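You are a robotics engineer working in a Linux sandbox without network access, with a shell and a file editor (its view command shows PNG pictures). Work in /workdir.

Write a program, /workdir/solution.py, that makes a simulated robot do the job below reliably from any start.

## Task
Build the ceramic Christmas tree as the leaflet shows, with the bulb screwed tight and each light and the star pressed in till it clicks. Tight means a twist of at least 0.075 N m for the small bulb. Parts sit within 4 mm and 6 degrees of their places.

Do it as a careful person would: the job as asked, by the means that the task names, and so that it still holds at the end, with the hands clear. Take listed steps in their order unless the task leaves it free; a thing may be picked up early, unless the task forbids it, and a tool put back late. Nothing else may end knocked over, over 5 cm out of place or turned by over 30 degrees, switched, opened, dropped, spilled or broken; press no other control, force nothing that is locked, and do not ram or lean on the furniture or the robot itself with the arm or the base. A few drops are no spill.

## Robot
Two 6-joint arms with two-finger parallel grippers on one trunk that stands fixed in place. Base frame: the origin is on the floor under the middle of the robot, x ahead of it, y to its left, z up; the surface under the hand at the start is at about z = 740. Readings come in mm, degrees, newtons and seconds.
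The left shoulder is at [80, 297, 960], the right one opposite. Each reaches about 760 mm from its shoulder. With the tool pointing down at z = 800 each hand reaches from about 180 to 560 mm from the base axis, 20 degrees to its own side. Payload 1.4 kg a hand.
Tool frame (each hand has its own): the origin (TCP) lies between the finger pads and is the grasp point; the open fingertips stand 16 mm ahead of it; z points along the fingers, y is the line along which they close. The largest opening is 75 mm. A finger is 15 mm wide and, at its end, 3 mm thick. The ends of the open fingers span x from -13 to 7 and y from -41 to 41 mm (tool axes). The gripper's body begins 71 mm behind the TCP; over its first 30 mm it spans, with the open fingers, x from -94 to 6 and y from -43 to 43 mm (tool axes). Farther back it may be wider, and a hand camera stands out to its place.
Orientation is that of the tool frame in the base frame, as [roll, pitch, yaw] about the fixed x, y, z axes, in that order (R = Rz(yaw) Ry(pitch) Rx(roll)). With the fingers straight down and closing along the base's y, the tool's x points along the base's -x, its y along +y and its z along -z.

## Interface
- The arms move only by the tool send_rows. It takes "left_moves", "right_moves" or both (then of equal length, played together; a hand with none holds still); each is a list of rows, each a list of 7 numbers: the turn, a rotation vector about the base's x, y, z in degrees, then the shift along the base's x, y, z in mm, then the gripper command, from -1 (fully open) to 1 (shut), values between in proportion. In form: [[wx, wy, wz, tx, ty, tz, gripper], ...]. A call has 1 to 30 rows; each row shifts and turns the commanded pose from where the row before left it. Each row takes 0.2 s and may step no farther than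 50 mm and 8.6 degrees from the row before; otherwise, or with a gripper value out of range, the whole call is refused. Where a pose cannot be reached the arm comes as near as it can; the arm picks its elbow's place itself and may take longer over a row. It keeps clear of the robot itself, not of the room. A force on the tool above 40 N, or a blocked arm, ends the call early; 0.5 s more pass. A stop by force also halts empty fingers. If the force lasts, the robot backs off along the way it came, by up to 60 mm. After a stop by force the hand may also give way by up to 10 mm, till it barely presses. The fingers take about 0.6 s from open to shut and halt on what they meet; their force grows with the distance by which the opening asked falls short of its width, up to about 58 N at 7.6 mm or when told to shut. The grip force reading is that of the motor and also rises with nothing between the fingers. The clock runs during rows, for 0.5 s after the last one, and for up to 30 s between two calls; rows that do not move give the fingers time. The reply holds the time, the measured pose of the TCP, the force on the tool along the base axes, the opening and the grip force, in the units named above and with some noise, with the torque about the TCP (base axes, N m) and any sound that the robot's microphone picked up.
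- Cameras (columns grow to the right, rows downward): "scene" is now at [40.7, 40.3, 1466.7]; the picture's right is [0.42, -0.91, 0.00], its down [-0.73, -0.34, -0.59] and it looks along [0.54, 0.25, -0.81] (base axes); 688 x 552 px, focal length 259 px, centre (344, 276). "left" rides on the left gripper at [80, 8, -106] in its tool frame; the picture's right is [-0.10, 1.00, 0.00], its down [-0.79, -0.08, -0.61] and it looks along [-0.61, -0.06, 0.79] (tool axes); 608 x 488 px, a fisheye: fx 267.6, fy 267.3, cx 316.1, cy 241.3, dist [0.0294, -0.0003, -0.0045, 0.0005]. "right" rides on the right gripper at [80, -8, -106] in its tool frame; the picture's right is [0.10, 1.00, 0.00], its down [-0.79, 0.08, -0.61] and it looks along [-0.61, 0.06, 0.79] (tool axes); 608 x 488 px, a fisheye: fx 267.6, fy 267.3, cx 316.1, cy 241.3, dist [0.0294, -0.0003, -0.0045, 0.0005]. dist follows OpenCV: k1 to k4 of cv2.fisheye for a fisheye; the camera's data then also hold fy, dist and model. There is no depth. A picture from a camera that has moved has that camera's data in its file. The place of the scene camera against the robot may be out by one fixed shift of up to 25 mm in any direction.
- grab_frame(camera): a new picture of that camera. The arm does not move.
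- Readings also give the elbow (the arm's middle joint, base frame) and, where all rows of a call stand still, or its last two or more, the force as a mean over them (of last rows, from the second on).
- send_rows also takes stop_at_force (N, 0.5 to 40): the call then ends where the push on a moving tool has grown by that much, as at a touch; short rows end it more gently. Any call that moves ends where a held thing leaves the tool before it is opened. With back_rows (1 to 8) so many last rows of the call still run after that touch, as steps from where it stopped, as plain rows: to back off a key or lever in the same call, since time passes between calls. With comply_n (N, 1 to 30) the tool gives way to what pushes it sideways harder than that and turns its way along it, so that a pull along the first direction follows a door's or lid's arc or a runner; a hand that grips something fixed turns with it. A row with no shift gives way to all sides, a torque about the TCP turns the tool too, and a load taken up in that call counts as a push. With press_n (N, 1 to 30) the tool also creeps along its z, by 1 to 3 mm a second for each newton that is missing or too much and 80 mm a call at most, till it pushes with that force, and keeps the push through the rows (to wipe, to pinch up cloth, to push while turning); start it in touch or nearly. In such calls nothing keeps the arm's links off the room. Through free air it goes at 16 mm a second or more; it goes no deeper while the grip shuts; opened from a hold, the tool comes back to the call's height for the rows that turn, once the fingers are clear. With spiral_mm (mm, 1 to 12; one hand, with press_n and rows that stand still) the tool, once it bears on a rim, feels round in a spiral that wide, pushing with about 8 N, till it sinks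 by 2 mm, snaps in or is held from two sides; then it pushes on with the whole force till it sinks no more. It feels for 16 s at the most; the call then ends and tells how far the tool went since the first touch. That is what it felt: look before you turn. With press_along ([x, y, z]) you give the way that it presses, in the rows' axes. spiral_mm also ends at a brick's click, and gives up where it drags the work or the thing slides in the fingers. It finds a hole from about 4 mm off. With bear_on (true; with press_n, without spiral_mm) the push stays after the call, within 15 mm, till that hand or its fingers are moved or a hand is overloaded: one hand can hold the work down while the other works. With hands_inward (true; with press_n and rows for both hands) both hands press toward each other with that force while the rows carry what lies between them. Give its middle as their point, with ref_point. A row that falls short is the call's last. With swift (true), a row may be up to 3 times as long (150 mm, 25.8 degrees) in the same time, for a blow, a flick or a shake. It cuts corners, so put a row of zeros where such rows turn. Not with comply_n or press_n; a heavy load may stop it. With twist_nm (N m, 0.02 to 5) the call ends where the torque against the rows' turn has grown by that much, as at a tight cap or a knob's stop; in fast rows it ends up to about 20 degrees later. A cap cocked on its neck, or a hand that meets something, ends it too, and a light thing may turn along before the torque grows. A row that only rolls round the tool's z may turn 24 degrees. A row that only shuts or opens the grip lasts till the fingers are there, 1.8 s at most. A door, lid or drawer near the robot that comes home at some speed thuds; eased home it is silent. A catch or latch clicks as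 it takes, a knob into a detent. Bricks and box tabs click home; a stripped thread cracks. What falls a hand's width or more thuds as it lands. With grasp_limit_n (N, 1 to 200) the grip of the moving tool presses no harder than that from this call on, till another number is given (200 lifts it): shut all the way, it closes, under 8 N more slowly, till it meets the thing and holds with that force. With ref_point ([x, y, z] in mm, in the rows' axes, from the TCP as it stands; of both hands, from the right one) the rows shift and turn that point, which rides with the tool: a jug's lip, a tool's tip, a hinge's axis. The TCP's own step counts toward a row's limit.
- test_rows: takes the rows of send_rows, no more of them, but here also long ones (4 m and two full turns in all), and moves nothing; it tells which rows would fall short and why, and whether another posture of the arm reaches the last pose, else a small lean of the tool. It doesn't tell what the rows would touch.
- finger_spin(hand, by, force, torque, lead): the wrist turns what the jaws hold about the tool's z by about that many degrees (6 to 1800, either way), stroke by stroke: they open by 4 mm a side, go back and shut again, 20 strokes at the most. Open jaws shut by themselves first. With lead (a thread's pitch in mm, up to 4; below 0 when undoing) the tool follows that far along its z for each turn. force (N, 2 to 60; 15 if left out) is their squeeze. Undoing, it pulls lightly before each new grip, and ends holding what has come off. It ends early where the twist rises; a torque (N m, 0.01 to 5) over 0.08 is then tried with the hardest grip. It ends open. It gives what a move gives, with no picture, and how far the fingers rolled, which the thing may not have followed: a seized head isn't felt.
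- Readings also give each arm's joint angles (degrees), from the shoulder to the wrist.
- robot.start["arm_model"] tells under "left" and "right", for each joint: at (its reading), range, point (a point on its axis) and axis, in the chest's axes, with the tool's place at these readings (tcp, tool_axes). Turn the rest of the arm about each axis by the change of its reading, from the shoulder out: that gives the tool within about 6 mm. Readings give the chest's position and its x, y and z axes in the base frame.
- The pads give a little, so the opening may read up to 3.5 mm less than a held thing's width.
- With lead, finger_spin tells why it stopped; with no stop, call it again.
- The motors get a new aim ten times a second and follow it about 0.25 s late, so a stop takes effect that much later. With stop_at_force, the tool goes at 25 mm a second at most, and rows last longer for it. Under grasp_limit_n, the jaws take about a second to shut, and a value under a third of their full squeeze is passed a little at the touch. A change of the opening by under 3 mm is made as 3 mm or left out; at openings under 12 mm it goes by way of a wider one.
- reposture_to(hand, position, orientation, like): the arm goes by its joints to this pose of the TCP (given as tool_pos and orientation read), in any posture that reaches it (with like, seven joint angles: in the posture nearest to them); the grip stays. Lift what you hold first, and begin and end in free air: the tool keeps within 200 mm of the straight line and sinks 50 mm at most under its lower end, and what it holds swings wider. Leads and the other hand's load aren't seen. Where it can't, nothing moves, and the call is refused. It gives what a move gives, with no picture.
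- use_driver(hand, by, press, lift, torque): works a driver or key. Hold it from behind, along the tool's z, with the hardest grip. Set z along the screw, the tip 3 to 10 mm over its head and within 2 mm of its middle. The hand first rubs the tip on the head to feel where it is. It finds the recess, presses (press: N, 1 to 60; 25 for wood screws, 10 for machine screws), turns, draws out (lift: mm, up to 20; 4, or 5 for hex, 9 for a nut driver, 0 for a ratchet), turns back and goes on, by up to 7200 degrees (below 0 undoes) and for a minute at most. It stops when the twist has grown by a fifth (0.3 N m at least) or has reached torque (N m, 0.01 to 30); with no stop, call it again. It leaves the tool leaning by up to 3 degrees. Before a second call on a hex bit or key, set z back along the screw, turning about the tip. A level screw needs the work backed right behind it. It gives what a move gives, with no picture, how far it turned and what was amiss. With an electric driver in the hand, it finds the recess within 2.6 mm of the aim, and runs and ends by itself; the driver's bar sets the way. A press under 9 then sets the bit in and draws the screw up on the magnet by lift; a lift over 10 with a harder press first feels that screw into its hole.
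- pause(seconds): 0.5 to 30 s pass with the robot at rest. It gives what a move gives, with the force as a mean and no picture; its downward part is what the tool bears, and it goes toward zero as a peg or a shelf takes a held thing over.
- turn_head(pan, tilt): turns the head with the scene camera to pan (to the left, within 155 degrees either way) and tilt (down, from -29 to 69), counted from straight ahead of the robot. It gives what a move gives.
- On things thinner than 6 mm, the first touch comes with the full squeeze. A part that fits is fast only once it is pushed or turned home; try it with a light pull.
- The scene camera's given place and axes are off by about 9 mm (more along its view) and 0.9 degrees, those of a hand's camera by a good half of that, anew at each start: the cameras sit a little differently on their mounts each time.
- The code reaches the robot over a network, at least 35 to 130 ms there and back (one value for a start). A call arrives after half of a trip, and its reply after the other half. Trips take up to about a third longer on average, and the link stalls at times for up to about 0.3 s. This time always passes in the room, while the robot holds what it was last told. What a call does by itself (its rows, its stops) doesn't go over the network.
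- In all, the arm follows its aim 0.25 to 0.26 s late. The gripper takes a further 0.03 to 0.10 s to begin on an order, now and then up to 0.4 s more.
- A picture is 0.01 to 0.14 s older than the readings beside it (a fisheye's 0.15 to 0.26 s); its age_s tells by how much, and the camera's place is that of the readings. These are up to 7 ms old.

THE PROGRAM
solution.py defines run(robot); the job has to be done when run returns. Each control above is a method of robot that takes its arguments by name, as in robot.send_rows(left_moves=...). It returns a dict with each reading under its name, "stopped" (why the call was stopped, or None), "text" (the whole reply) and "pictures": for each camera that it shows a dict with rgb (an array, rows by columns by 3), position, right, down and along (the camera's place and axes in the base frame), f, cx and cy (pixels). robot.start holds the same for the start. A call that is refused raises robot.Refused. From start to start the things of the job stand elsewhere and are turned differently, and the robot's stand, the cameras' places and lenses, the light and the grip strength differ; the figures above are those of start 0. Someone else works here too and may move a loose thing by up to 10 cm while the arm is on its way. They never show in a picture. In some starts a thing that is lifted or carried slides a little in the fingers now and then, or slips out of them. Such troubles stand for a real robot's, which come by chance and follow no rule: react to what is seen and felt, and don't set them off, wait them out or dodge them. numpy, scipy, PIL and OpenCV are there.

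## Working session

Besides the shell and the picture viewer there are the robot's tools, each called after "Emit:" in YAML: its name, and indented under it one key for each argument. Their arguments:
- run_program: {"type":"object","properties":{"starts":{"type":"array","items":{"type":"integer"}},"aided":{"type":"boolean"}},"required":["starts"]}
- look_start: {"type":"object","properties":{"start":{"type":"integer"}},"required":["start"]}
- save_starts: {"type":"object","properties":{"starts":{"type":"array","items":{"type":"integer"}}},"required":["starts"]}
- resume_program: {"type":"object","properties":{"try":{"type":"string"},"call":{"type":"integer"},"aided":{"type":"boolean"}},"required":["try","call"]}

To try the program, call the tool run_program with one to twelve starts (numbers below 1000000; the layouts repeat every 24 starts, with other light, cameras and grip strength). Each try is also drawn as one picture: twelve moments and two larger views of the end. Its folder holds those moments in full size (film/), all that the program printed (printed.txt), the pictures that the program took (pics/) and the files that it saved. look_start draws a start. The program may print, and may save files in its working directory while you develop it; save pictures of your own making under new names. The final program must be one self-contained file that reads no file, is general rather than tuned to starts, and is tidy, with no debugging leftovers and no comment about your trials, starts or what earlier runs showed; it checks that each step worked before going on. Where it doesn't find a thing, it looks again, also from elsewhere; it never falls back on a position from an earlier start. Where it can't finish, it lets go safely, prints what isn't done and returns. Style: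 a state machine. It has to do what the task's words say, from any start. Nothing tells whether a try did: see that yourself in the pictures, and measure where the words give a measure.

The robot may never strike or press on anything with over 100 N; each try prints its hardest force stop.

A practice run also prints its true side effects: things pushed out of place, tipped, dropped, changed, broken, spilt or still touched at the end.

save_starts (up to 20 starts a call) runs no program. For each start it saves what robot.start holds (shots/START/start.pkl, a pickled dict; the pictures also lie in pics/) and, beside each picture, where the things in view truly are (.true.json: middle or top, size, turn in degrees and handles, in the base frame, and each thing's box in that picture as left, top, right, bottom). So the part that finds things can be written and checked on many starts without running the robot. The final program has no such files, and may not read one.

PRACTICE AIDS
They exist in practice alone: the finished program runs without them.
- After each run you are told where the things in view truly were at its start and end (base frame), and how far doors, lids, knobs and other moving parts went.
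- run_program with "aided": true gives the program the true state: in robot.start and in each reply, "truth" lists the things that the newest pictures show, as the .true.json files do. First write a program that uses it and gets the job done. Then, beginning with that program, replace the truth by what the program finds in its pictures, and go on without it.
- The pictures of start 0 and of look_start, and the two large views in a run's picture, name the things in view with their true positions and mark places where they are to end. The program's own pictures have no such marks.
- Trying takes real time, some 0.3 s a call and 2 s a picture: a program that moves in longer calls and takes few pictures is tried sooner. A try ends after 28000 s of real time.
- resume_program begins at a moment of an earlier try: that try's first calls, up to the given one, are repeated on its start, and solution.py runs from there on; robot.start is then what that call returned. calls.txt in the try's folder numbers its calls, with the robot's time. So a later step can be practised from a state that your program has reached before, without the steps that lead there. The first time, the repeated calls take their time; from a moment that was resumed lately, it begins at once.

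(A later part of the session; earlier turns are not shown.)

Emit:
run_program:
  starts: [224,225,226,227,228,229,230,231,232,233,234,235]
  aided: false

```text
start 224: the program ran to its end; ended at 1941 s after 1003 calls; force stops 0; side effects: none; picture: runs/049_start224/film.png
truly, at the start (base frame, mm): tree base middle [572.0, 138.0, 763.0], turned 90.0 degrees; large tree tier middle [474.0, 408.0, 776.0], turned -29.0 degrees; middle tree tier middle [385.0, 588.0, 773.0], turned -44.0 degrees; small tree tier middle [729.0, 563.0, 781.0], turned 101.0 degrees; small bulb middle [309.0, -131.0, 751.0], turned -109.0 degrees; red peg light middle [414.0, 240.0, 746.0], turned -54.0 degrees; red peg light middle [299.0, -252.0, 746.0], turned -78.0 degrees; red peg light middle [341.0, -185.0, 746.0], turned 131.0 degrees; red peg light middle [609.0, -104.0, 746.0], turned -163.0 degrees; red peg light middle [289.0, 126.0, 746.0], turned 79.0 degrees; red peg light middle [286.0, -43.0, 746.0], turned 136.0 degrees; yellow peg light middle [452.0, 124.0, 746.0], turned -1.0 degrees; yellow peg light middle [291.0, 77.0, 746.0], turned 174.0 degrees; yellow peg light middle [345.0, 222.0, 746.0], turned 54.0 degrees; yellow peg light middle [599.0, -17.0, 746.0], turned 90.0 degrees; yellow peg light middle [384.0, 163.0, 746.0], turned 15.0 degrees
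truly, at the end (base frame, mm): tree base middle [466.0, 191.0, 763.0], turned 85.0 degrees; large tree tier middle [465.0, 192.0, 811.0], turned -13.0 degrees; middle tree tier middle [468.0, 186.0, 866.0], turned -59.0 degrees; small tree tier middle [464.0, 192.0, 926.0], turned 139.0 degrees; red peg light middle [525.0, 256.0, 808.0], turned 106.0 degrees; red peg light middle [491.0, 108.0, 808.0], turned -74.0 degrees; red peg light middle [380.0, 212.0, 808.0], turned 141.0 degrees; red peg light middle [405.0, 127.0, 808.0], turned -131.0 degrees; red peg light middle [439.0, 276.0, 808.0], turned 106.0 degrees; yellow peg light middle [499.0, 136.0, 867.0], turned -9.0 degrees; yellow peg light middle [403.0, 217.0, 866.0], turned 130.0 degrees; yellow peg light middle [421.0, 142.0, 866.0], turned 166.0 degrees; yellow peg light middle [470.0, 258.0, 866.0], turned 129.0 degrees; yellow peg light middle [528.0, 207.0, 866.0], turned 42.0 degrees; blue peg light middle [498.0, 162.0, 918.0], turned -50.0 degrees; blue peg light middle [434.0, 157.0, 918.0], turned -85.0 degrees
light: the red light is not well in the fingers
The tree is built.
1003 end None real 5337 {'send_rows': (742, 4413), 'grab_frame': (245, 527), 'finger_spin': (6, 139), 'reposture_to': (10, 8)}

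start 225: the program ran to its end; ended at 1943 s after 1035 calls; force stops 0; side effects: none; picture: runs/049_start225/film.png
truly, at the start (base frame, mm): tree base middle [494.0, 106.0, 763.0], turned 90.0 degrees; large tree tier middle [520.0, 315.0, 776.0], turned -30.0 degrees; middle tree tier middle [426.0, 439.0, 773.0], turned -54.0 degrees; small tree tier middle [675.0, 534.0, 781.0], turned 17.0 degrees; small bulb middle [665.0, -305.0, 751.0], turned -125.0 degrees; red peg light middle [319.0, -276.0, 746.0], turned 105.0 degrees; red peg light middle [562.0, -353.0, 746.0], turned 167.0 degrees; red peg light middle [316.0, -169.0, 746.0], turned -84.0 degrees; red peg light middle [318.0, 19.0, 746.0], turned 93.0 degrees; red peg light middle [611.0, -93.0, 746.0], turned 41.0 degrees; red peg light middle [419.0, -3.0, 746.0], turned -38.0 degrees; yellow peg light middle [651.0, -190.0, 746.0], turned 3.0 degrees; yellow peg light middle [334.0, -214.0, 746.0], turned 65.0 degrees; yellow peg light middle [325.0, -94.0, 746.0], turned -169.0 degrees; yellow peg light middle [344.0, -340.0, 746.0], turned -22.0 degrees; yellow peg light middle [567.0, -190.0, 746.0], turned 144.0 degrees
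truly, at the end (base frame, mm): tree base middle [469.0, 121.0, 763.0], turned 77.0 degrees; large tree tier middle [468.0, 121.0, 811.0], turned -23.0 degrees; middle tree tier middle [469.0, 115.0, 866.0], turned -70.0 degrees; small tree tier middle [467.0, 120.0, 926.0], turned 37.0 degrees; red peg light middle [539.0, 173.0, 808.0], turned 56.0 degrees; red peg light middle [387.0, 156.0, 808.0], turned -166.0 degrees; red peg light middle [458.0, 208.0, 808.0], turned 128.0 degrees; red peg light middle [397.0, 68.0, 808.0], turned -118.0 degrees; yellow peg light middle [412.0, 158.0, 866.0], turned 123.0 degrees; yellow peg light middle [415.0, 80.0, 866.0], turned -165.0 degrees; yellow peg light middle [485.0, 184.0, 866.0], turned 49.0 degrees; yellow peg light middle [489.0, 59.0, 866.0], turned -72.0 degrees; yellow peg light middle [533.0, 123.0, 866.0], turned -112.0 degrees; blue peg light middle [503.0, 147.0, 918.0], turned 168.0 degrees; blue peg light middle [431.0, 93.0, 918.0], turned -176.0 degrees; blue peg light middle [440.0, 156.0, 918.0], turned 156.0 degrees
tighten: the bulb does not stand in its socket
tighten: the bulb does not stand in its socket
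The tree is built.
1035 end None real 5519 {'send_rows': (745, 4542), 'grab_frame': (273, 583), 'reposture_to': (11, 12), 'finger_spin': (6, 158)}

start 226: the program ran to its end; ended at 2085 s after 1051 calls; force stops 0; side effects: none; picture: runs/049_start226/film.png
truly, at the start (base frame, mm): tree base middle [398.0, 202.0, 763.0], turned 2.0 degrees; large tree tier middle [449.0, 450.0, 776.0], turned -29.0 degrees; middle tree tier middle [334.0, 543.0, 773.0], turned -36.0 degrees; small tree tier middle [676.0, 687.0, 781.0], turned -117.0 degrees; small bulb middle [287.0, 84.0, 751.0], turned 148.0 degrees; red peg light middle [486.0, -234.0, 746.0], turned -116.0 degrees; red peg light middle [482.0, 75.0, 746.0], turned -164.0 degrees; red peg light middle [502.0, 171.0, 746.0], turned -95.0 degrees; red peg light middle [550.0, 232.0, 746.0], turned -8.0 degrees; red peg light middle [379.0, -274.0, 746.0], turned 124.0 degrees; red peg light middle [538.0, -19.0, 746.0], turned -58.0 degrees; yellow peg light middle [633.0, -60.0, 746.0], turned 70.0 degrees; yellow peg light middle [238.0, -114.0, 746.0], turned -24.0 degrees; yellow peg light middle [245.0, -184.0, 746.0], turned -121.0 degrees; yellow peg light middle [556.0, 167.0, 746.0], turned -59.0 degrees; yellow peg light middle [264.0, 3.0, 746.0], turned -66.0 degrees
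truly, at the end (base frame, mm): tree base middle [397.0, 202.0, 763.0], turned 1.0 degrees; large tree tier middle [396.0, 203.0, 811.0], turned -3.0 degrees; middle tree tier middle [399.0, 197.0, 866.0], turned -51.0 degrees; small tree tier middle [394.0, 202.0, 926.0], turned -124.0 degrees; red peg light middle [444.0, 276.0, 808.0], turned 60.0 degrees; red peg light middle [348.0, 129.0, 808.0], turned -93.0 degrees; red peg light middle [435.0, 124.0, 808.0], turned -92.0 degrees; red peg light middle [308.0, 208.0, 808.0], turned 166.0 degrees; red peg light middle [356.0, 281.0, 808.0], turned 124.0 degrees; yellow peg light middle [359.0, 147.0, 866.0], turned -146.0 degrees; yellow peg light middle [457.0, 226.0, 866.0], turned 22.0 degrees; yellow peg light middle [331.0, 219.0, 866.0], turned 163.0 degrees; yellow peg light middle [391.0, 268.0, 866.0], turned 75.0 degrees; yellow peg light middle [437.0, 151.0, 866.0], turned -52.0 degrees; blue peg light middle [357.0, 227.0, 918.0], turned -173.0 degrees; blue peg light middle [419.0, 239.0, 918.0], turned 79.0 degrees
light: the yellow light does not click
stack: the small tier is not to be seen
The tree is built.
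1051 end None real 6248 {'send_rows': (757, 5210), 'grab_frame': (276, 649), 'finger_spin': (6, 127), 'reposture_to': (12, 11)}

start 227: the program ran to its end; ended at 1820 s after 925 calls; force stops 0; side effects: none; picture: runs/049_start227/film.png
truly, at the start (base frame, mm): tree base middle [412.0, 139.0, 763.0], turned -168.0 degrees; large tree tier middle [482.0, 360.0, 776.0], turned -29.0 degrees; middle tree tier middle [337.0, 530.0, 773.0], turned -48.0 degrees; small tree tier middle [529.0, 586.0, 781.0], turned -54.0 degrees; small bulb middle [532.0, -179.0, 751.0], turned -141.0 degrees; red peg light middle [267.0, -110.0, 746.0], turned 109.0 degrees; red peg light middle [288.0, 263.0, 746.0], turned -94.0 degrees; red peg light middle [414.0, -347.0, 746.0], turned -55.0 degrees; red peg light middle [542.0, -7.0, 746.0], turned 74.0 degrees; red peg light middle [248.0, -11.0, 746.0], turned 77.0 degrees; red peg light middle [541.0, 50.0, 746.0], turned -164.0 degrees; yellow peg light middle [593.0, 119.0, 746.0], turned 60.0 degrees; yellow peg light middle [271.0, -208.0, 746.0], turned 54.0 degrees; yellow peg light middle [293.0, -53.0, 746.0], turned -96.0 degrees; yellow peg light middle [372.0, -250.0, 746.0], turned -34.0 degrees; yellow peg light middle [430.0, 18.0, 746.0], turned -60.0 degrees
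truly, at the end (base frame, mm): tree base middle [412.0, 139.0, 763.0], turned -168.0 degrees; large tree tier middle [411.0, 140.0, 811.0], turned -19.0 degrees; middle tree tier middle [412.0, 135.0, 866.0], turned -67.0 degrees; small tree tier middle [410.0, 141.0, 926.0], turned -50.0 degrees; red peg light middle [345.0, 82.0, 808.0], turned -102.0 degrees; red peg light middle [393.0, 226.0, 808.0], turned 112.0 degrees; red peg light middle [327.0, 168.0, 808.0], turned 172.0 degrees; red peg light middle [476.0, 198.0, 808.0], turned -1.0 degrees; yellow peg light middle [360.0, 97.0, 866.0], turned 172.0 degrees; yellow peg light middle [476.0, 147.0, 866.0], turned 13.0 degrees; yellow peg light middle [353.0, 175.0, 866.0], turned 140.0 degrees; yellow peg light middle [436.0, 80.0, 866.0], turned -79.0 degrees; yellow peg light middle [425.0, 205.0, 866.0], turned 105.0 degrees; blue peg light middle [439.0, 107.0, 918.0], turned -80.0 degrees; blue peg light middle [376.0, 112.0, 918.0], turned -135.0 degrees; blue peg light middle [445.0, 170.0, 918.0], turned 44.0 degrees
The tree is built.
 925 end None real 5339 {'send_rows': (674, 4392), 'grab_frame': (238, 575), 'finger_spin': (6, 128), 'reposture_to': (7, 6)}

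start 228: the program ran to its end; ended at 2034 s after 1092 calls; force stops 0; side effects: none; picture: runs/049_start228/film.png
truly, at the start (base frame, mm): tree base middle [539.0, 193.0, 763.0], turned 165.0 degrees; large tree tier middle [518.0, 399.0, 776.0], turned -13.0 degrees; middle tree tier middle [431.0, 566.0, 773.0], turned -28.0 degrees; small tree tier middle [627.0, 640.0, 781.0], turned 30.0 degrees; small bulb middle [397.0, -216.0, 751.0], turned -15.0 degrees; red peg light middle [649.0, -184.0, 746.0], turned -76.0 degrees; red peg light middle [467.0, 60.0, 746.0], turned -129.0 degrees; red peg light middle [315.0, -129.0, 746.0], turned 53.0 degrees; red peg light middle [622.0, 20.0, 746.0], turned 166.0 degrees; red peg light middle [303.0, -67.0, 746.0], turned 140.0 degrees; red peg light middle [308.0, 198.0, 746.0], turned -126.0 degrees; yellow peg light middle [318.0, 332.0, 746.0], turned 103.0 degrees; yellow peg light middle [397.0, 236.0, 746.0], turned 112.0 degrees; yellow peg light middle [328.0, 130.0, 746.0], turned 7.0 degrees; yellow peg light middle [588.0, 67.0, 746.0], turned -144.0 degrees; yellow peg light middle [296.0, -9.0, 746.0], turned -78.0 degrees
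truly, at the end (base frame, mm): tree base middle [486.0, 172.0, 763.0], turned 138.0 degrees; large tree tier middle [484.0, 173.0, 811.0], turned -12.0 degrees; middle tree tier middle [487.0, 167.0, 866.0], turned -59.0 degrees; small tree tier middle [484.0, 172.0, 926.0], turned 47.0 degrees; red peg light middle [512.0, 89.0, 808.0], turned -104.0 degrees; red peg light middle [398.0, 191.0, 808.0], turned -171.0 degrees; red peg light middle [543.0, 238.0, 808.0], turned 41.0 degrees; red peg light middle [457.0, 257.0, 808.0], turned 121.0 degrees; red peg light middle [426.0, 107.0, 808.0], turned -161.0 degrees; yellow peg light middle [490.0, 238.0, 866.0], turned 55.0 degrees; yellow peg light middle [548.0, 187.0, 866.0], turned 7.0 degrees; yellow peg light middle [440.0, 123.0, 866.0], turned -125.0 degrees; yellow peg light middle [423.0, 199.0, 866.0], turned 129.0 degrees; yellow peg light middle [517.0, 116.0, 866.0], turned -70.0 degrees; blue peg light middle [453.0, 139.0, 918.0], turned -130.0 degrees; blue peg light middle [515.0, 205.0, 918.0], turned 98.0 degrees
light: the yellow light lies otherwise than was thought
light: the yellow light and its place are not seen well enough
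The tree is built.
1092 end None real 5796 {'send_rows': (785, 4787), 'grab_frame': (292, 583), 'finger_spin': (6, 164), 'reposture_to': (9, 7)}

start 229: the program ran to its end; ended at 2052 s after 996 calls; force stops 0; side effects: none; picture: runs/049_start229/film.png
truly, at the start (base frame, mm): tree base middle [516.0, 288.0, 763.0], turned -88.0 degrees; large tree tier middle [584.0, 467.0, 776.0], turned 179.0 degrees; middle tree tier middle [357.0, 680.0, 773.0], turned 14.0 degrees; small tree tier middle [543.0, 719.0, 781.0], turned 118.0 degrees; small bulb middle [516.0, 140.0, 751.0], turned -178.0 degrees; red peg light middle [319.0, 179.0, 746.0], turned 126.0 degrees; red peg light middle [377.0, 172.0, 746.0], turned 98.0 degrees; red peg light middle [623.0, 152.0, 746.0], turned -98.0 degrees; red peg light middle [626.0, 67.0, 746.0], turned 10.0 degrees; red peg light middle [376.0, 121.0, 746.0], turned -169.0 degrees; red peg light middle [316.0, -74.0, 746.0], turned 16.0 degrees; yellow peg light middle [617.0, -190.0, 746.0], turned 168.0 degrees; yellow peg light middle [360.0, -195.0, 746.0], turned 117.0 degrees; yellow peg light middle [427.0, 173.0, 746.0], turned 53.0 degrees; yellow peg light middle [649.0, -142.0, 746.0], turned -41.0 degrees; yellow peg light middle [556.0, -166.0, 746.0], turned -97.0 degrees
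truly, at the end (base frame, mm): tree base middle [459.0, 206.0, 763.0], turned -119.0 degrees; large tree tier middle [458.0, 206.0, 811.0], turned 171.0 degrees; middle tree tier middle [462.0, 208.0, 866.0], turned 15.0 degrees; small tree tier middle [456.0, 205.0, 926.0], turned 139.0 degrees; red peg light middle [403.0, 137.0, 808.0], turned -137.0 degrees; red peg light middle [490.0, 124.0, 809.0], turned -60.0 degrees; red peg light middle [512.0, 275.0, 808.0], turned 41.0 degrees; red peg light middle [371.0, 219.0, 808.0], turned 166.0 degrees; red peg light middle [425.0, 288.0, 808.0], turned 129.0 degrees; yellow peg light middle [415.0, 155.0, 866.0], turned -127.0 degrees; yellow peg light middle [460.0, 272.0, 866.0], turned 80.0 degrees; yellow peg light middle [395.0, 230.0, 866.0], turned 177.0 degrees; yellow peg light middle [520.0, 223.0, 866.0], turned 42.0 degrees; yellow peg light middle [492.0, 151.0, 866.0], turned -52.0 degrees; blue peg light middle [426.0, 171.0, 918.0], turned -102.0 degrees; blue peg light middle [490.0, 176.0, 918.0], turned 149.0 degrees
The tree is built.
 996 end None real 5623 {'send_rows': (730, 4581), 'grab_frame': (253, 603), 'finger_spin': (6, 178), 'reposture_to': (7, 7)}

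start 230: the program ran to its end; ended at 2072 s after 1092 calls; force stops 0; side effects: none; picture: runs/049_start230/film.png
truly, at the start (base frame, mm): tree base middle [437.0, 229.0, 763.0], turned 20.0 degrees; large tree tier middle [530.0, 476.0, 776.0], turned -22.0 degrees; middle tree tier middle [434.0, 659.0, 773.0], turned -49.0 degrees; small tree tier middle [666.0, 704.0, 781.0], turned -97.0 degrees; small bulb middle [307.0, -158.0, 751.0], turned -149.0 degrees; red peg light middle [659.0, 168.0, 746.0], turned 131.0 degrees; red peg light middle [517.0, -186.0, 746.0], turned -64.0 degrees; red peg light middle [590.0, 210.0, 746.0], turned -107.0 degrees; red peg light middle [574.0, 114.0, 746.0], turned 46.0 degrees; red peg light middle [437.0, 103.0, 746.0], turned -49.0 degrees; red peg light middle [636.0, 52.0, 746.0], turned 146.0 degrees; yellow peg light middle [656.0, 109.0, 746.0], turned -60.0 degrees; yellow peg light middle [303.0, 38.0, 746.0], turned 31.0 degrees; yellow peg light middle [336.0, -11.0, 746.0], turned -177.0 degrees; yellow peg light middle [318.0, -91.0, 746.0], turned 107.0 degrees; yellow peg light middle [700.0, 40.0, 746.0], turned 31.0 degrees
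truly, at the end (base frame, mm): tree base middle [436.0, 227.0, 763.0], turned 18.0 degrees; large tree tier middle [435.0, 228.0, 811.0], turned -5.0 degrees; middle tree tier middle [438.0, 223.0, 866.0], turned -52.0 degrees; small tree tier middle [434.0, 228.0, 926.0], turned -36.0 degrees; red peg light middle [385.0, 156.0, 808.0], turned -76.0 degrees; red peg light middle [473.0, 149.0, 808.0], turned -75.0 degrees; red peg light middle [485.0, 300.0, 808.0], turned 59.0 degrees; red peg light middle [348.0, 235.0, 808.0], turned 149.0 degrees; red peg light middle [398.0, 308.0, 808.0], turned 110.0 degrees; yellow peg light middle [475.0, 176.0, 866.0], turned -43.0 degrees; yellow peg light middle [432.0, 294.0, 866.0], turned 30.0 degrees; yellow peg light middle [371.0, 246.0, 866.0], turned -175.0 degrees; yellow peg light middle [496.0, 251.0, 866.0], turned -26.0 degrees; yellow peg light middle [397.0, 173.0, 866.0], turned 72.0 degrees; blue peg light middle [471.0, 202.0, 918.0], turned 7.0 degrees; blue peg light middle [461.0, 265.0, 918.0], turned 60.0 degrees
clear: the yellow light lies otherwise than was thought
clear: the yellow light lies otherwise than was thought
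clear: the yellow light lies otherwise than was thought
set_bulb: the bulb lies otherwise than was thought
light: the yellow light hangs askew in the fingers
The tree is built.
1092 end None real 5875 {'send_rows': (786, 4830), 'grab_frame': (290, 595), 'finger_spin': (6, 164), 'reposture_to': (10, 8)}

start 231: the program ran to its end; ended at 2380 s after 1184 calls; force stops 0; side effects: none; picture: runs/049_start231/film.png
truly, at the start (base frame, mm): tree base middle [550.0, 150.0, 763.0], turned -90.0 degrees; large tree tier middle [485.0, 375.0, 776.0], turned -17.0 degrees; middle tree tier middle [485.0, 569.0, 773.0], turned -25.0 degrees; small tree tier middle [658.0, 647.0, 781.0], turned 81.0 degrees; small bulb middle [355.0, -217.0, 751.0], turned 104.0 degrees; red peg light middle [739.0, -26.0, 746.0], turned 85.0 degrees; red peg light middle [590.0, -288.0, 746.0], turned 175.0 degrees; red peg light middle [395.0, -38.0, 746.0], turned 140.0 degrees; red peg light middle [465.0, -286.0, 746.0], turned -30.0 degrees; red peg light middle [371.0, -172.0, 746.0], turned -169.0 degrees; red peg light middle [401.0, 163.0, 746.0], turned -178.0 degrees; yellow peg light middle [400.0, 224.0, 746.0], turned -127.0 degrees; yellow peg light middle [346.0, -277.0, 746.0], turned -126.0 degrees; yellow peg light middle [428.0, 117.0, 746.0], turned 13.0 degrees; yellow peg light middle [378.0, 55.0, 746.0], turned 14.0 degrees; yellow peg light middle [674.0, 5.0, 746.0], turned 52.0 degrees
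truly, at the end (base frame, mm): tree base middle [484.0, 172.0, 763.0], turned -119.0 degrees; large tree tier middle [483.0, 173.0, 811.0], turned -10.0 degrees; middle tree tier middle [487.0, 174.0, 866.0], turned 14.0 degrees; small tree tier middle [481.0, 172.0, 926.0], turned 138.0 degrees; red peg light middle [540.0, 240.0, 808.0], turned 119.0 degrees; red peg light middle [396.0, 188.0, 808.0], turned -165.0 degrees; red peg light middle [426.0, 106.0, 808.0], turned -108.0 degrees; red peg light middle [453.0, 256.0, 808.0], turned 140.0 degrees; red peg light middle [512.0, 90.0, 808.0], turned -9.0 degrees; yellow peg light middle [545.0, 189.0, 866.0], turned 24.0 degrees; yellow peg light middle [516.0, 117.0, 867.0], turned -116.0 degrees; yellow peg light middle [486.0, 238.0, 866.0], turned 63.0 degrees; yellow peg light middle [420.0, 197.0, 866.0], turned 135.0 degrees; yellow peg light middle [439.0, 122.0, 866.0], turned -120.0 degrees; blue peg light middle [451.0, 138.0, 918.0], turned -122.0 degrees; blue peg light middle [511.0, 205.0, 918.0], turned 75.0 degrees
clear: the left arm was stopped: stopped in row 10 (left hand): the held thing left the tool; the commanded pose is now the measured one
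stack: the left arm was stopped: stopped in row 6 (left hand): the held thing left the tool; the commanded pose is now the measured one
present: the right arm was stopped: out of reach
stack: the left arm was stopped: stopped in row 6 (left hand): the held thing left the tool; the commanded pose is now the measured one
The tree is built.
1184 end None real 5847 {'send_rows': (865, 4698), 'grab_frame': (297, 664), 'reposture_to': (16, 14), 'finger_spin': (6, 188)}

start 232: the program ran to its end; ended at 1972 s after 1025 calls; force stops 0; side effects: none; picture: runs/049_start232/film.png
truly, at the start (base frame, mm): tree base middle [443.0, 216.0, 763.0], turned -89.0 degrees; large tree tier middle [543.0, 409.0, 776.0], turned 2.0 degrees; middle tree tier middle [333.0, 685.0, 773.0], turned 83.0 degrees; small tree tier middle [558.0, 602.0, 781.0], turned -41.0 degrees; small bulb middle [250.0, -96.0, 751.0], turned -76.0 degrees; red peg light middle [275.0, 348.0, 746.0], turned -174.0 degrees; red peg light middle [315.0, 165.0, 746.0], turned -25.0 degrees; red peg light middle [325.0, -255.0, 746.0], turned 76.0 degrees; red peg light middle [294.0, 76.0, 746.0], turned -121.0 degrees; red peg light middle [348.0, -205.0, 746.0], turned 179.0 degrees; red peg light middle [367.0, 84.0, 746.0], turned -115.0 degrees; yellow peg light middle [395.0, -277.0, 746.0], turned 126.0 degrees; yellow peg light middle [328.0, 243.0, 746.0], turned -76.0 degrees; yellow peg light middle [624.0, 17.0, 746.0], turned -58.0 degrees; yellow peg light middle [245.0, 122.0, 746.0], turned -85.0 degrees; yellow peg light middle [499.0, -252.0, 746.0], turned 179.0 degrees
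truly, at the end (base frame, mm): tree base middle [443.0, 217.0, 763.0], turned -89.0 degrees; large tree tier middle [443.0, 218.0, 811.0], turned 53.0 degrees; middle tree tier middle [442.0, 225.0, 866.0], turned 85.0 degrees; small tree tier middle [441.0, 218.0, 926.0], turned -35.0 degrees; red peg light middle [496.0, 288.0, 808.0], turned 47.0 degrees; red peg light middle [409.0, 299.0, 808.0], turned 136.0 degrees; red peg light middle [477.0, 137.0, 808.0], turned -61.0 degrees; red peg light middle [356.0, 229.0, 808.0], turned 142.0 degrees; red peg light middle [390.0, 148.0, 808.0], turned -75.0 degrees; yellow peg light middle [506.0, 234.0, 866.0], turned 18.0 degrees; yellow peg light middle [476.0, 162.0, 866.0], turned 9.0 degrees; yellow peg light middle [399.0, 168.0, 867.0], turned -83.0 degrees; yellow peg light middle [381.0, 244.0, 866.0], turned 132.0 degrees; yellow peg light middle [447.0, 284.0, 866.0], turned 45.0 degrees; blue peg light middle [466.0, 255.0, 918.0], turned -9.0 degrees; blue peg light middle [415.0, 181.0, 918.0], turned -108.0 degrees
set_bulb: the right arm was stopped: stopped in row 5 (right hand): the held thing left the tool; the commanded pose is now the measured one
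recover: the bulb has left the fingers
The tree is built.
1025 end None real 5603 {'send_rows': (737, 4618), 'grab_frame': (273, 579), 'reposture_to': (9, 8), 'finger_spin': (6, 151)}

start 233: the program ran to its end; ended at 1997 s after 1022 calls; force stops 0; side effects: none; picture: runs/049_start233/film.png
truly, at the start (base frame, mm): tree base middle [480.0, 290.0, 763.0], turned -81.0 degrees; large tree tier middle [454.0, 522.0, 776.0], turned 8.0 degrees; middle tree tier middle [405.0, 735.0, 773.0], turned -117.0 degrees; small tree tier middle [657.0, 721.0, 781.0], turned -4.0 degrees; small bulb middle [283.0, -55.0, 751.0], turned 159.0 degrees; red peg light middle [615.0, 63.0, 746.0], turned 6.0 degrees; red peg light middle [460.0, -133.0, 746.0], turned 15.0 degrees; red peg light middle [665.0, 279.0, 746.0], turned -144.0 degrees; red peg light middle [302.0, 125.0, 746.0], turned 41.0 degrees; red peg light middle [660.0, -82.0, 746.0], turned 84.0 degrees; red peg light middle [353.0, 98.0, 746.0], turned 73.0 degrees; yellow peg light middle [302.0, 207.0, 746.0], turned -28.0 degrees; yellow peg light middle [314.0, 30.0, 746.0], turned -116.0 degrees; yellow peg light middle [587.0, 175.0, 746.0], turned 7.0 degrees; yellow peg light middle [676.0, 178.0, 746.0], turned 46.0 degrees; yellow peg light middle [593.0, -18.0, 746.0], turned -114.0 degrees
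truly, at the end (base frame, mm): tree base middle [433.0, 230.0, 763.0], turned -94.0 degrees; large tree tier middle [432.0, 230.0, 811.0], turned -4.0 degrees; middle tree tier middle [426.0, 225.0, 866.0], turned -124.0 degrees; small tree tier middle [429.0, 229.0, 926.0], turned 55.0 degrees; red peg light middle [344.0, 236.0, 808.0], turned 163.0 degrees; red peg light middle [481.0, 303.0, 808.0], turned 42.0 degrees; red peg light middle [382.0, 157.0, 808.0], turned -120.0 degrees; red peg light middle [393.0, 309.0, 808.0], turned 139.0 degrees; yellow peg light middle [470.0, 178.0, 866.0], turned -12.0 degrees; yellow peg light middle [366.0, 248.0, 866.0], turned 140.0 degrees; yellow peg light middle [492.0, 252.0, 866.0], turned 81.0 degrees; yellow peg light middle [392.0, 175.0, 866.0], turned -80.0 degrees; yellow peg light middle [428.0, 296.0, 866.0], turned 88.0 degrees; blue peg light middle [466.0, 203.0, 918.0], turned -26.0 degrees; blue peg light middle [455.0, 266.0, 918.0], turned 9.0 degrees; blue peg light middle [403.0, 192.0, 918.0], turned -153.0 degrees
The tree is built.
1022 end None real 5459 {'send_rows': (753, 4484), 'grab_frame': (255, 569), 'finger_spin': (6, 157), 'reposture_to': (8, 7)}

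start 234: the program ran to its end; ended at 1992 s after 1042 calls; force stops 0; side effects: none; picture: runs/049_start234/film.png
truly, at the start (base frame, mm): tree base middle [457.0, 144.0, 763.0], turned -172.0 degrees; large tree tier middle [470.0, 365.0, 776.0], turned -30.0 degrees; middle tree tier middle [345.0, 623.0, 773.0], turned -148.0 degrees; small tree tier middle [667.0, 642.0, 781.0], turned -19.0 degrees; small bulb middle [264.0, -142.0, 751.0], turned -95.0 degrees; red peg light middle [533.0, -132.0, 746.0], turned 26.0 degrees; red peg light middle [404.0, -263.0, 746.0], turned 110.0 degrees; red peg light middle [266.0, 264.0, 746.0], turned -157.0 degrees; red peg light middle [347.0, 31.0, 746.0], turned -177.0 degrees; red peg light middle [264.0, -84.0, 746.0], turned 143.0 degrees; red peg light middle [260.0, -22.0, 746.0], turned 5.0 degrees; yellow peg light middle [267.0, -227.0, 746.0], turned 174.0 degrees; yellow peg light middle [257.0, 125.0, 746.0], turned 47.0 degrees; yellow peg light middle [300.0, 147.0, 746.0], turned 83.0 degrees; yellow peg light middle [314.0, 67.0, 746.0], turned -155.0 degrees; yellow peg light middle [619.0, -36.0, 746.0], turned -73.0 degrees
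truly, at the end (base frame, mm): tree base middle [462.0, 150.0, 763.0], turned 180.0 degrees; large tree tier middle [461.0, 150.0, 811.0], turned -23.0 degrees; middle tree tier middle [454.0, 146.0, 866.0], turned -143.0 degrees; small tree tier middle [458.0, 150.0, 926.0], turned -53.0 degrees; red peg light middle [472.0, 62.0, 808.0], turned -74.0 degrees; red peg light middle [391.0, 96.0, 808.0], turned -100.0 degrees; red peg light middle [531.0, 203.0, 808.0], turned 24.0 degrees; red peg light middle [380.0, 184.0, 808.0], turned -154.0 degrees; red peg light middle [542.0, 116.0, 808.0], turned -44.0 degrees; red peg light middle [450.0, 237.0, 808.0], turned 125.0 degrees; yellow peg light middle [525.0, 152.0, 866.0], turned 22.0 degrees; yellow peg light middle [405.0, 188.0, 866.0], turned -144.0 degrees; yellow peg light middle [478.0, 213.0, 866.0], turned 101.0 degrees; yellow peg light middle [407.0, 110.0, 866.0], turned -138.0 degrees; yellow peg light middle [481.0, 88.0, 866.0], turned -71.0 degrees; blue peg light middle [485.0, 114.0, 918.0], turned -44.0 degrees
present: the blue light is not well in the fingers
The tree is built.
1042 end None real 5465 {'send_rows': (767, 4511), 'grab_frame': (259, 548), 'finger_spin': (6, 129), 'reposture_to': (10, 8)}

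start 235: the program ran to its end; ended at 1896 s after 983 calls; force stops 0; side effects: none; picture: runs/049_start235/film.png
truly, at the start (base frame, mm): tree base middle [470.0, 94.0, 763.0], turned 164.0 degrees; large tree tier middle [525.0, 322.0, 776.0], turned 178.0 degrees; middle tree tier middle [431.0, 562.0, 773.0], turned -93.0 degrees; small tree tier middle [686.0, 555.0, 781.0], turned -32.0 degrees; small bulb middle [301.0, -81.0, 751.0], turned 138.0 degrees; red peg light middle [588.0, -62.0, 746.0], turned -98.0 degrees; red peg light middle [580.0, 142.0, 746.0], turned 90.0 degrees; red peg light middle [660.0, -254.0, 746.0], turned -34.0 degrees; red peg light middle [344.0, -93.0, 746.0], turned 163.0 degrees; red peg light middle [608.0, 20.0, 746.0], turned 119.0 degrees; red peg light middle [394.0, -316.0, 746.0], turned 57.0 degrees; yellow peg light middle [351.0, 306.0, 746.0], turned -57.0 degrees; yellow peg light middle [647.0, 120.0, 746.0], turned -13.0 degrees; yellow peg light middle [325.0, 15.0, 746.0], turned 162.0 degrees; yellow peg light middle [330.0, 55.0, 746.0], turned -170.0 degrees; yellow peg light middle [349.0, -294.0, 746.0], turned 94.0 degrees
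truly, at the end (base frame, mm): tree base middle [459.0, 130.0, 763.0], turned 169.0 degrees; large tree tier middle [458.0, 130.0, 811.0], turned -143.0 degrees; middle tree tier middle [459.0, 124.0, 866.0], turned -72.0 degrees; small tree tier middle [457.0, 130.0, 926.0], turned -53.0 degrees; red peg light middle [469.0, 43.0, 808.0], turned -87.0 degrees; red peg light middle [388.0, 77.0, 808.0], turned -151.0 degrees; red peg light middle [377.0, 165.0, 808.0], turned -113.0 degrees; red peg light middle [529.0, 183.0, 808.0], turned 50.0 degrees; red peg light middle [448.0, 218.0, 808.0], turned 101.0 degrees; yellow peg light middle [404.0, 169.0, 866.0], turned -172.0 degrees; yellow peg light middle [523.0, 130.0, 866.0], turned -13.0 degrees; yellow peg light middle [478.0, 193.0, 866.0], turned 20.0 degrees; yellow peg light middle [404.0, 91.0, 866.0], turned -156.0 degrees; yellow peg light middle [478.0, 67.0, 866.0], turned -78.0 degrees; blue peg light middle [421.0, 103.0, 918.0], turned -147.0 degrees; blue peg light middle [484.0, 94.0, 918.0], turned -88.0 degrees
clear: the yellow light lies otherwise than was thought
light: the yellow light lies otherwise than was thought
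The tree is built.
 983 end None real 5254 {'send_rows': (720, 4288), 'grab_frame': (249, 574), 'finger_spin': (6, 154), 'reposture_to': (8, 8)}
```

```bash
cd /workdir; ls runs | tail -15; grep -h TEXT runs/049_*/log.txt | cut -c1-220 | sort | uniq -c | sort -rn | head -40
```

```text
048_start221
048_start222
048_start223
049_start224
049_start225
049_start226
049_start227
049_start228
049_start229
049_start230
049_start231
049_start232
049_start233
049_start234
049_start235
      3  642    TEXT heard: snap
      2 1083    TEXT heard: snap
      2  988    TEXT heard: snap
      2  948    TEXT heard: snap
      2  944    TEXT heard: snap
      2  910    TEXT heard: snap
      2  885    TEXT heard: snap
      2  861    TEXT heard: snap
      2  526    TEXT heard: snap
      2  510    TEXT heard: snap
      2  438    TEXT heard: snap
      2  363    TEXT heard: snap
      2  333    TEXT heard: snap
      2  317    TEXT heard: snap
      2  302    TEXT heard: snap
      2  261    TEXT fingers rolled: 0.0 | strokes: 2 | stopped: the twist at the wrist rose to the torque asked for
      2  216    TEXT fingers rolled: 0.0 | strokes: 2 | stopped: the twist at the wrist rose to the torque asked for
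      2  208    TEXT fingers rolled: 360.0 | strokes: 4
      2  199    TEXT fingers rolled: 360.0 | strokes: 4
      2  198    TEXT fingers rolled: 360.0 | strokes: 4
      2  189    TEXT fingers rolled: 360.0 | strokes: 4
      2  180    TEXT fingers rolled: 360.0 | strokes: 4
      2  175    TEXT fingers rolled: 0.0 | strokes: 2 | stopped: the twist at the wrist rose to the torque asked for
      2  148    TEXT fingers rolled: 360.0 | strokes: 4
      2  139    TEXT fingers rolled: 360.0 | strokes: 4
      1 1175    TEXT heard: snap
      1 1136    TEXT heard: snap
      1 1094    TEXT heard: snap
      1 1062    TEXT heard: snap
      1 1042    TEXT heard: snap
      1 1035    TEXT heard: snap
      1 1033    TEXT heard: snap
      1 1032    TEXT heard: snap
      1 1029    TEXT heard: snap
      1 1026    TEXT heard: snap
      1 1016    TEXT heard: snap
      1 1013    TEXT heard: snap
      1 1005    TEXT heard: snap
      1  996    TEXT heard: snap
      1  994    TEXT heard: snap
```

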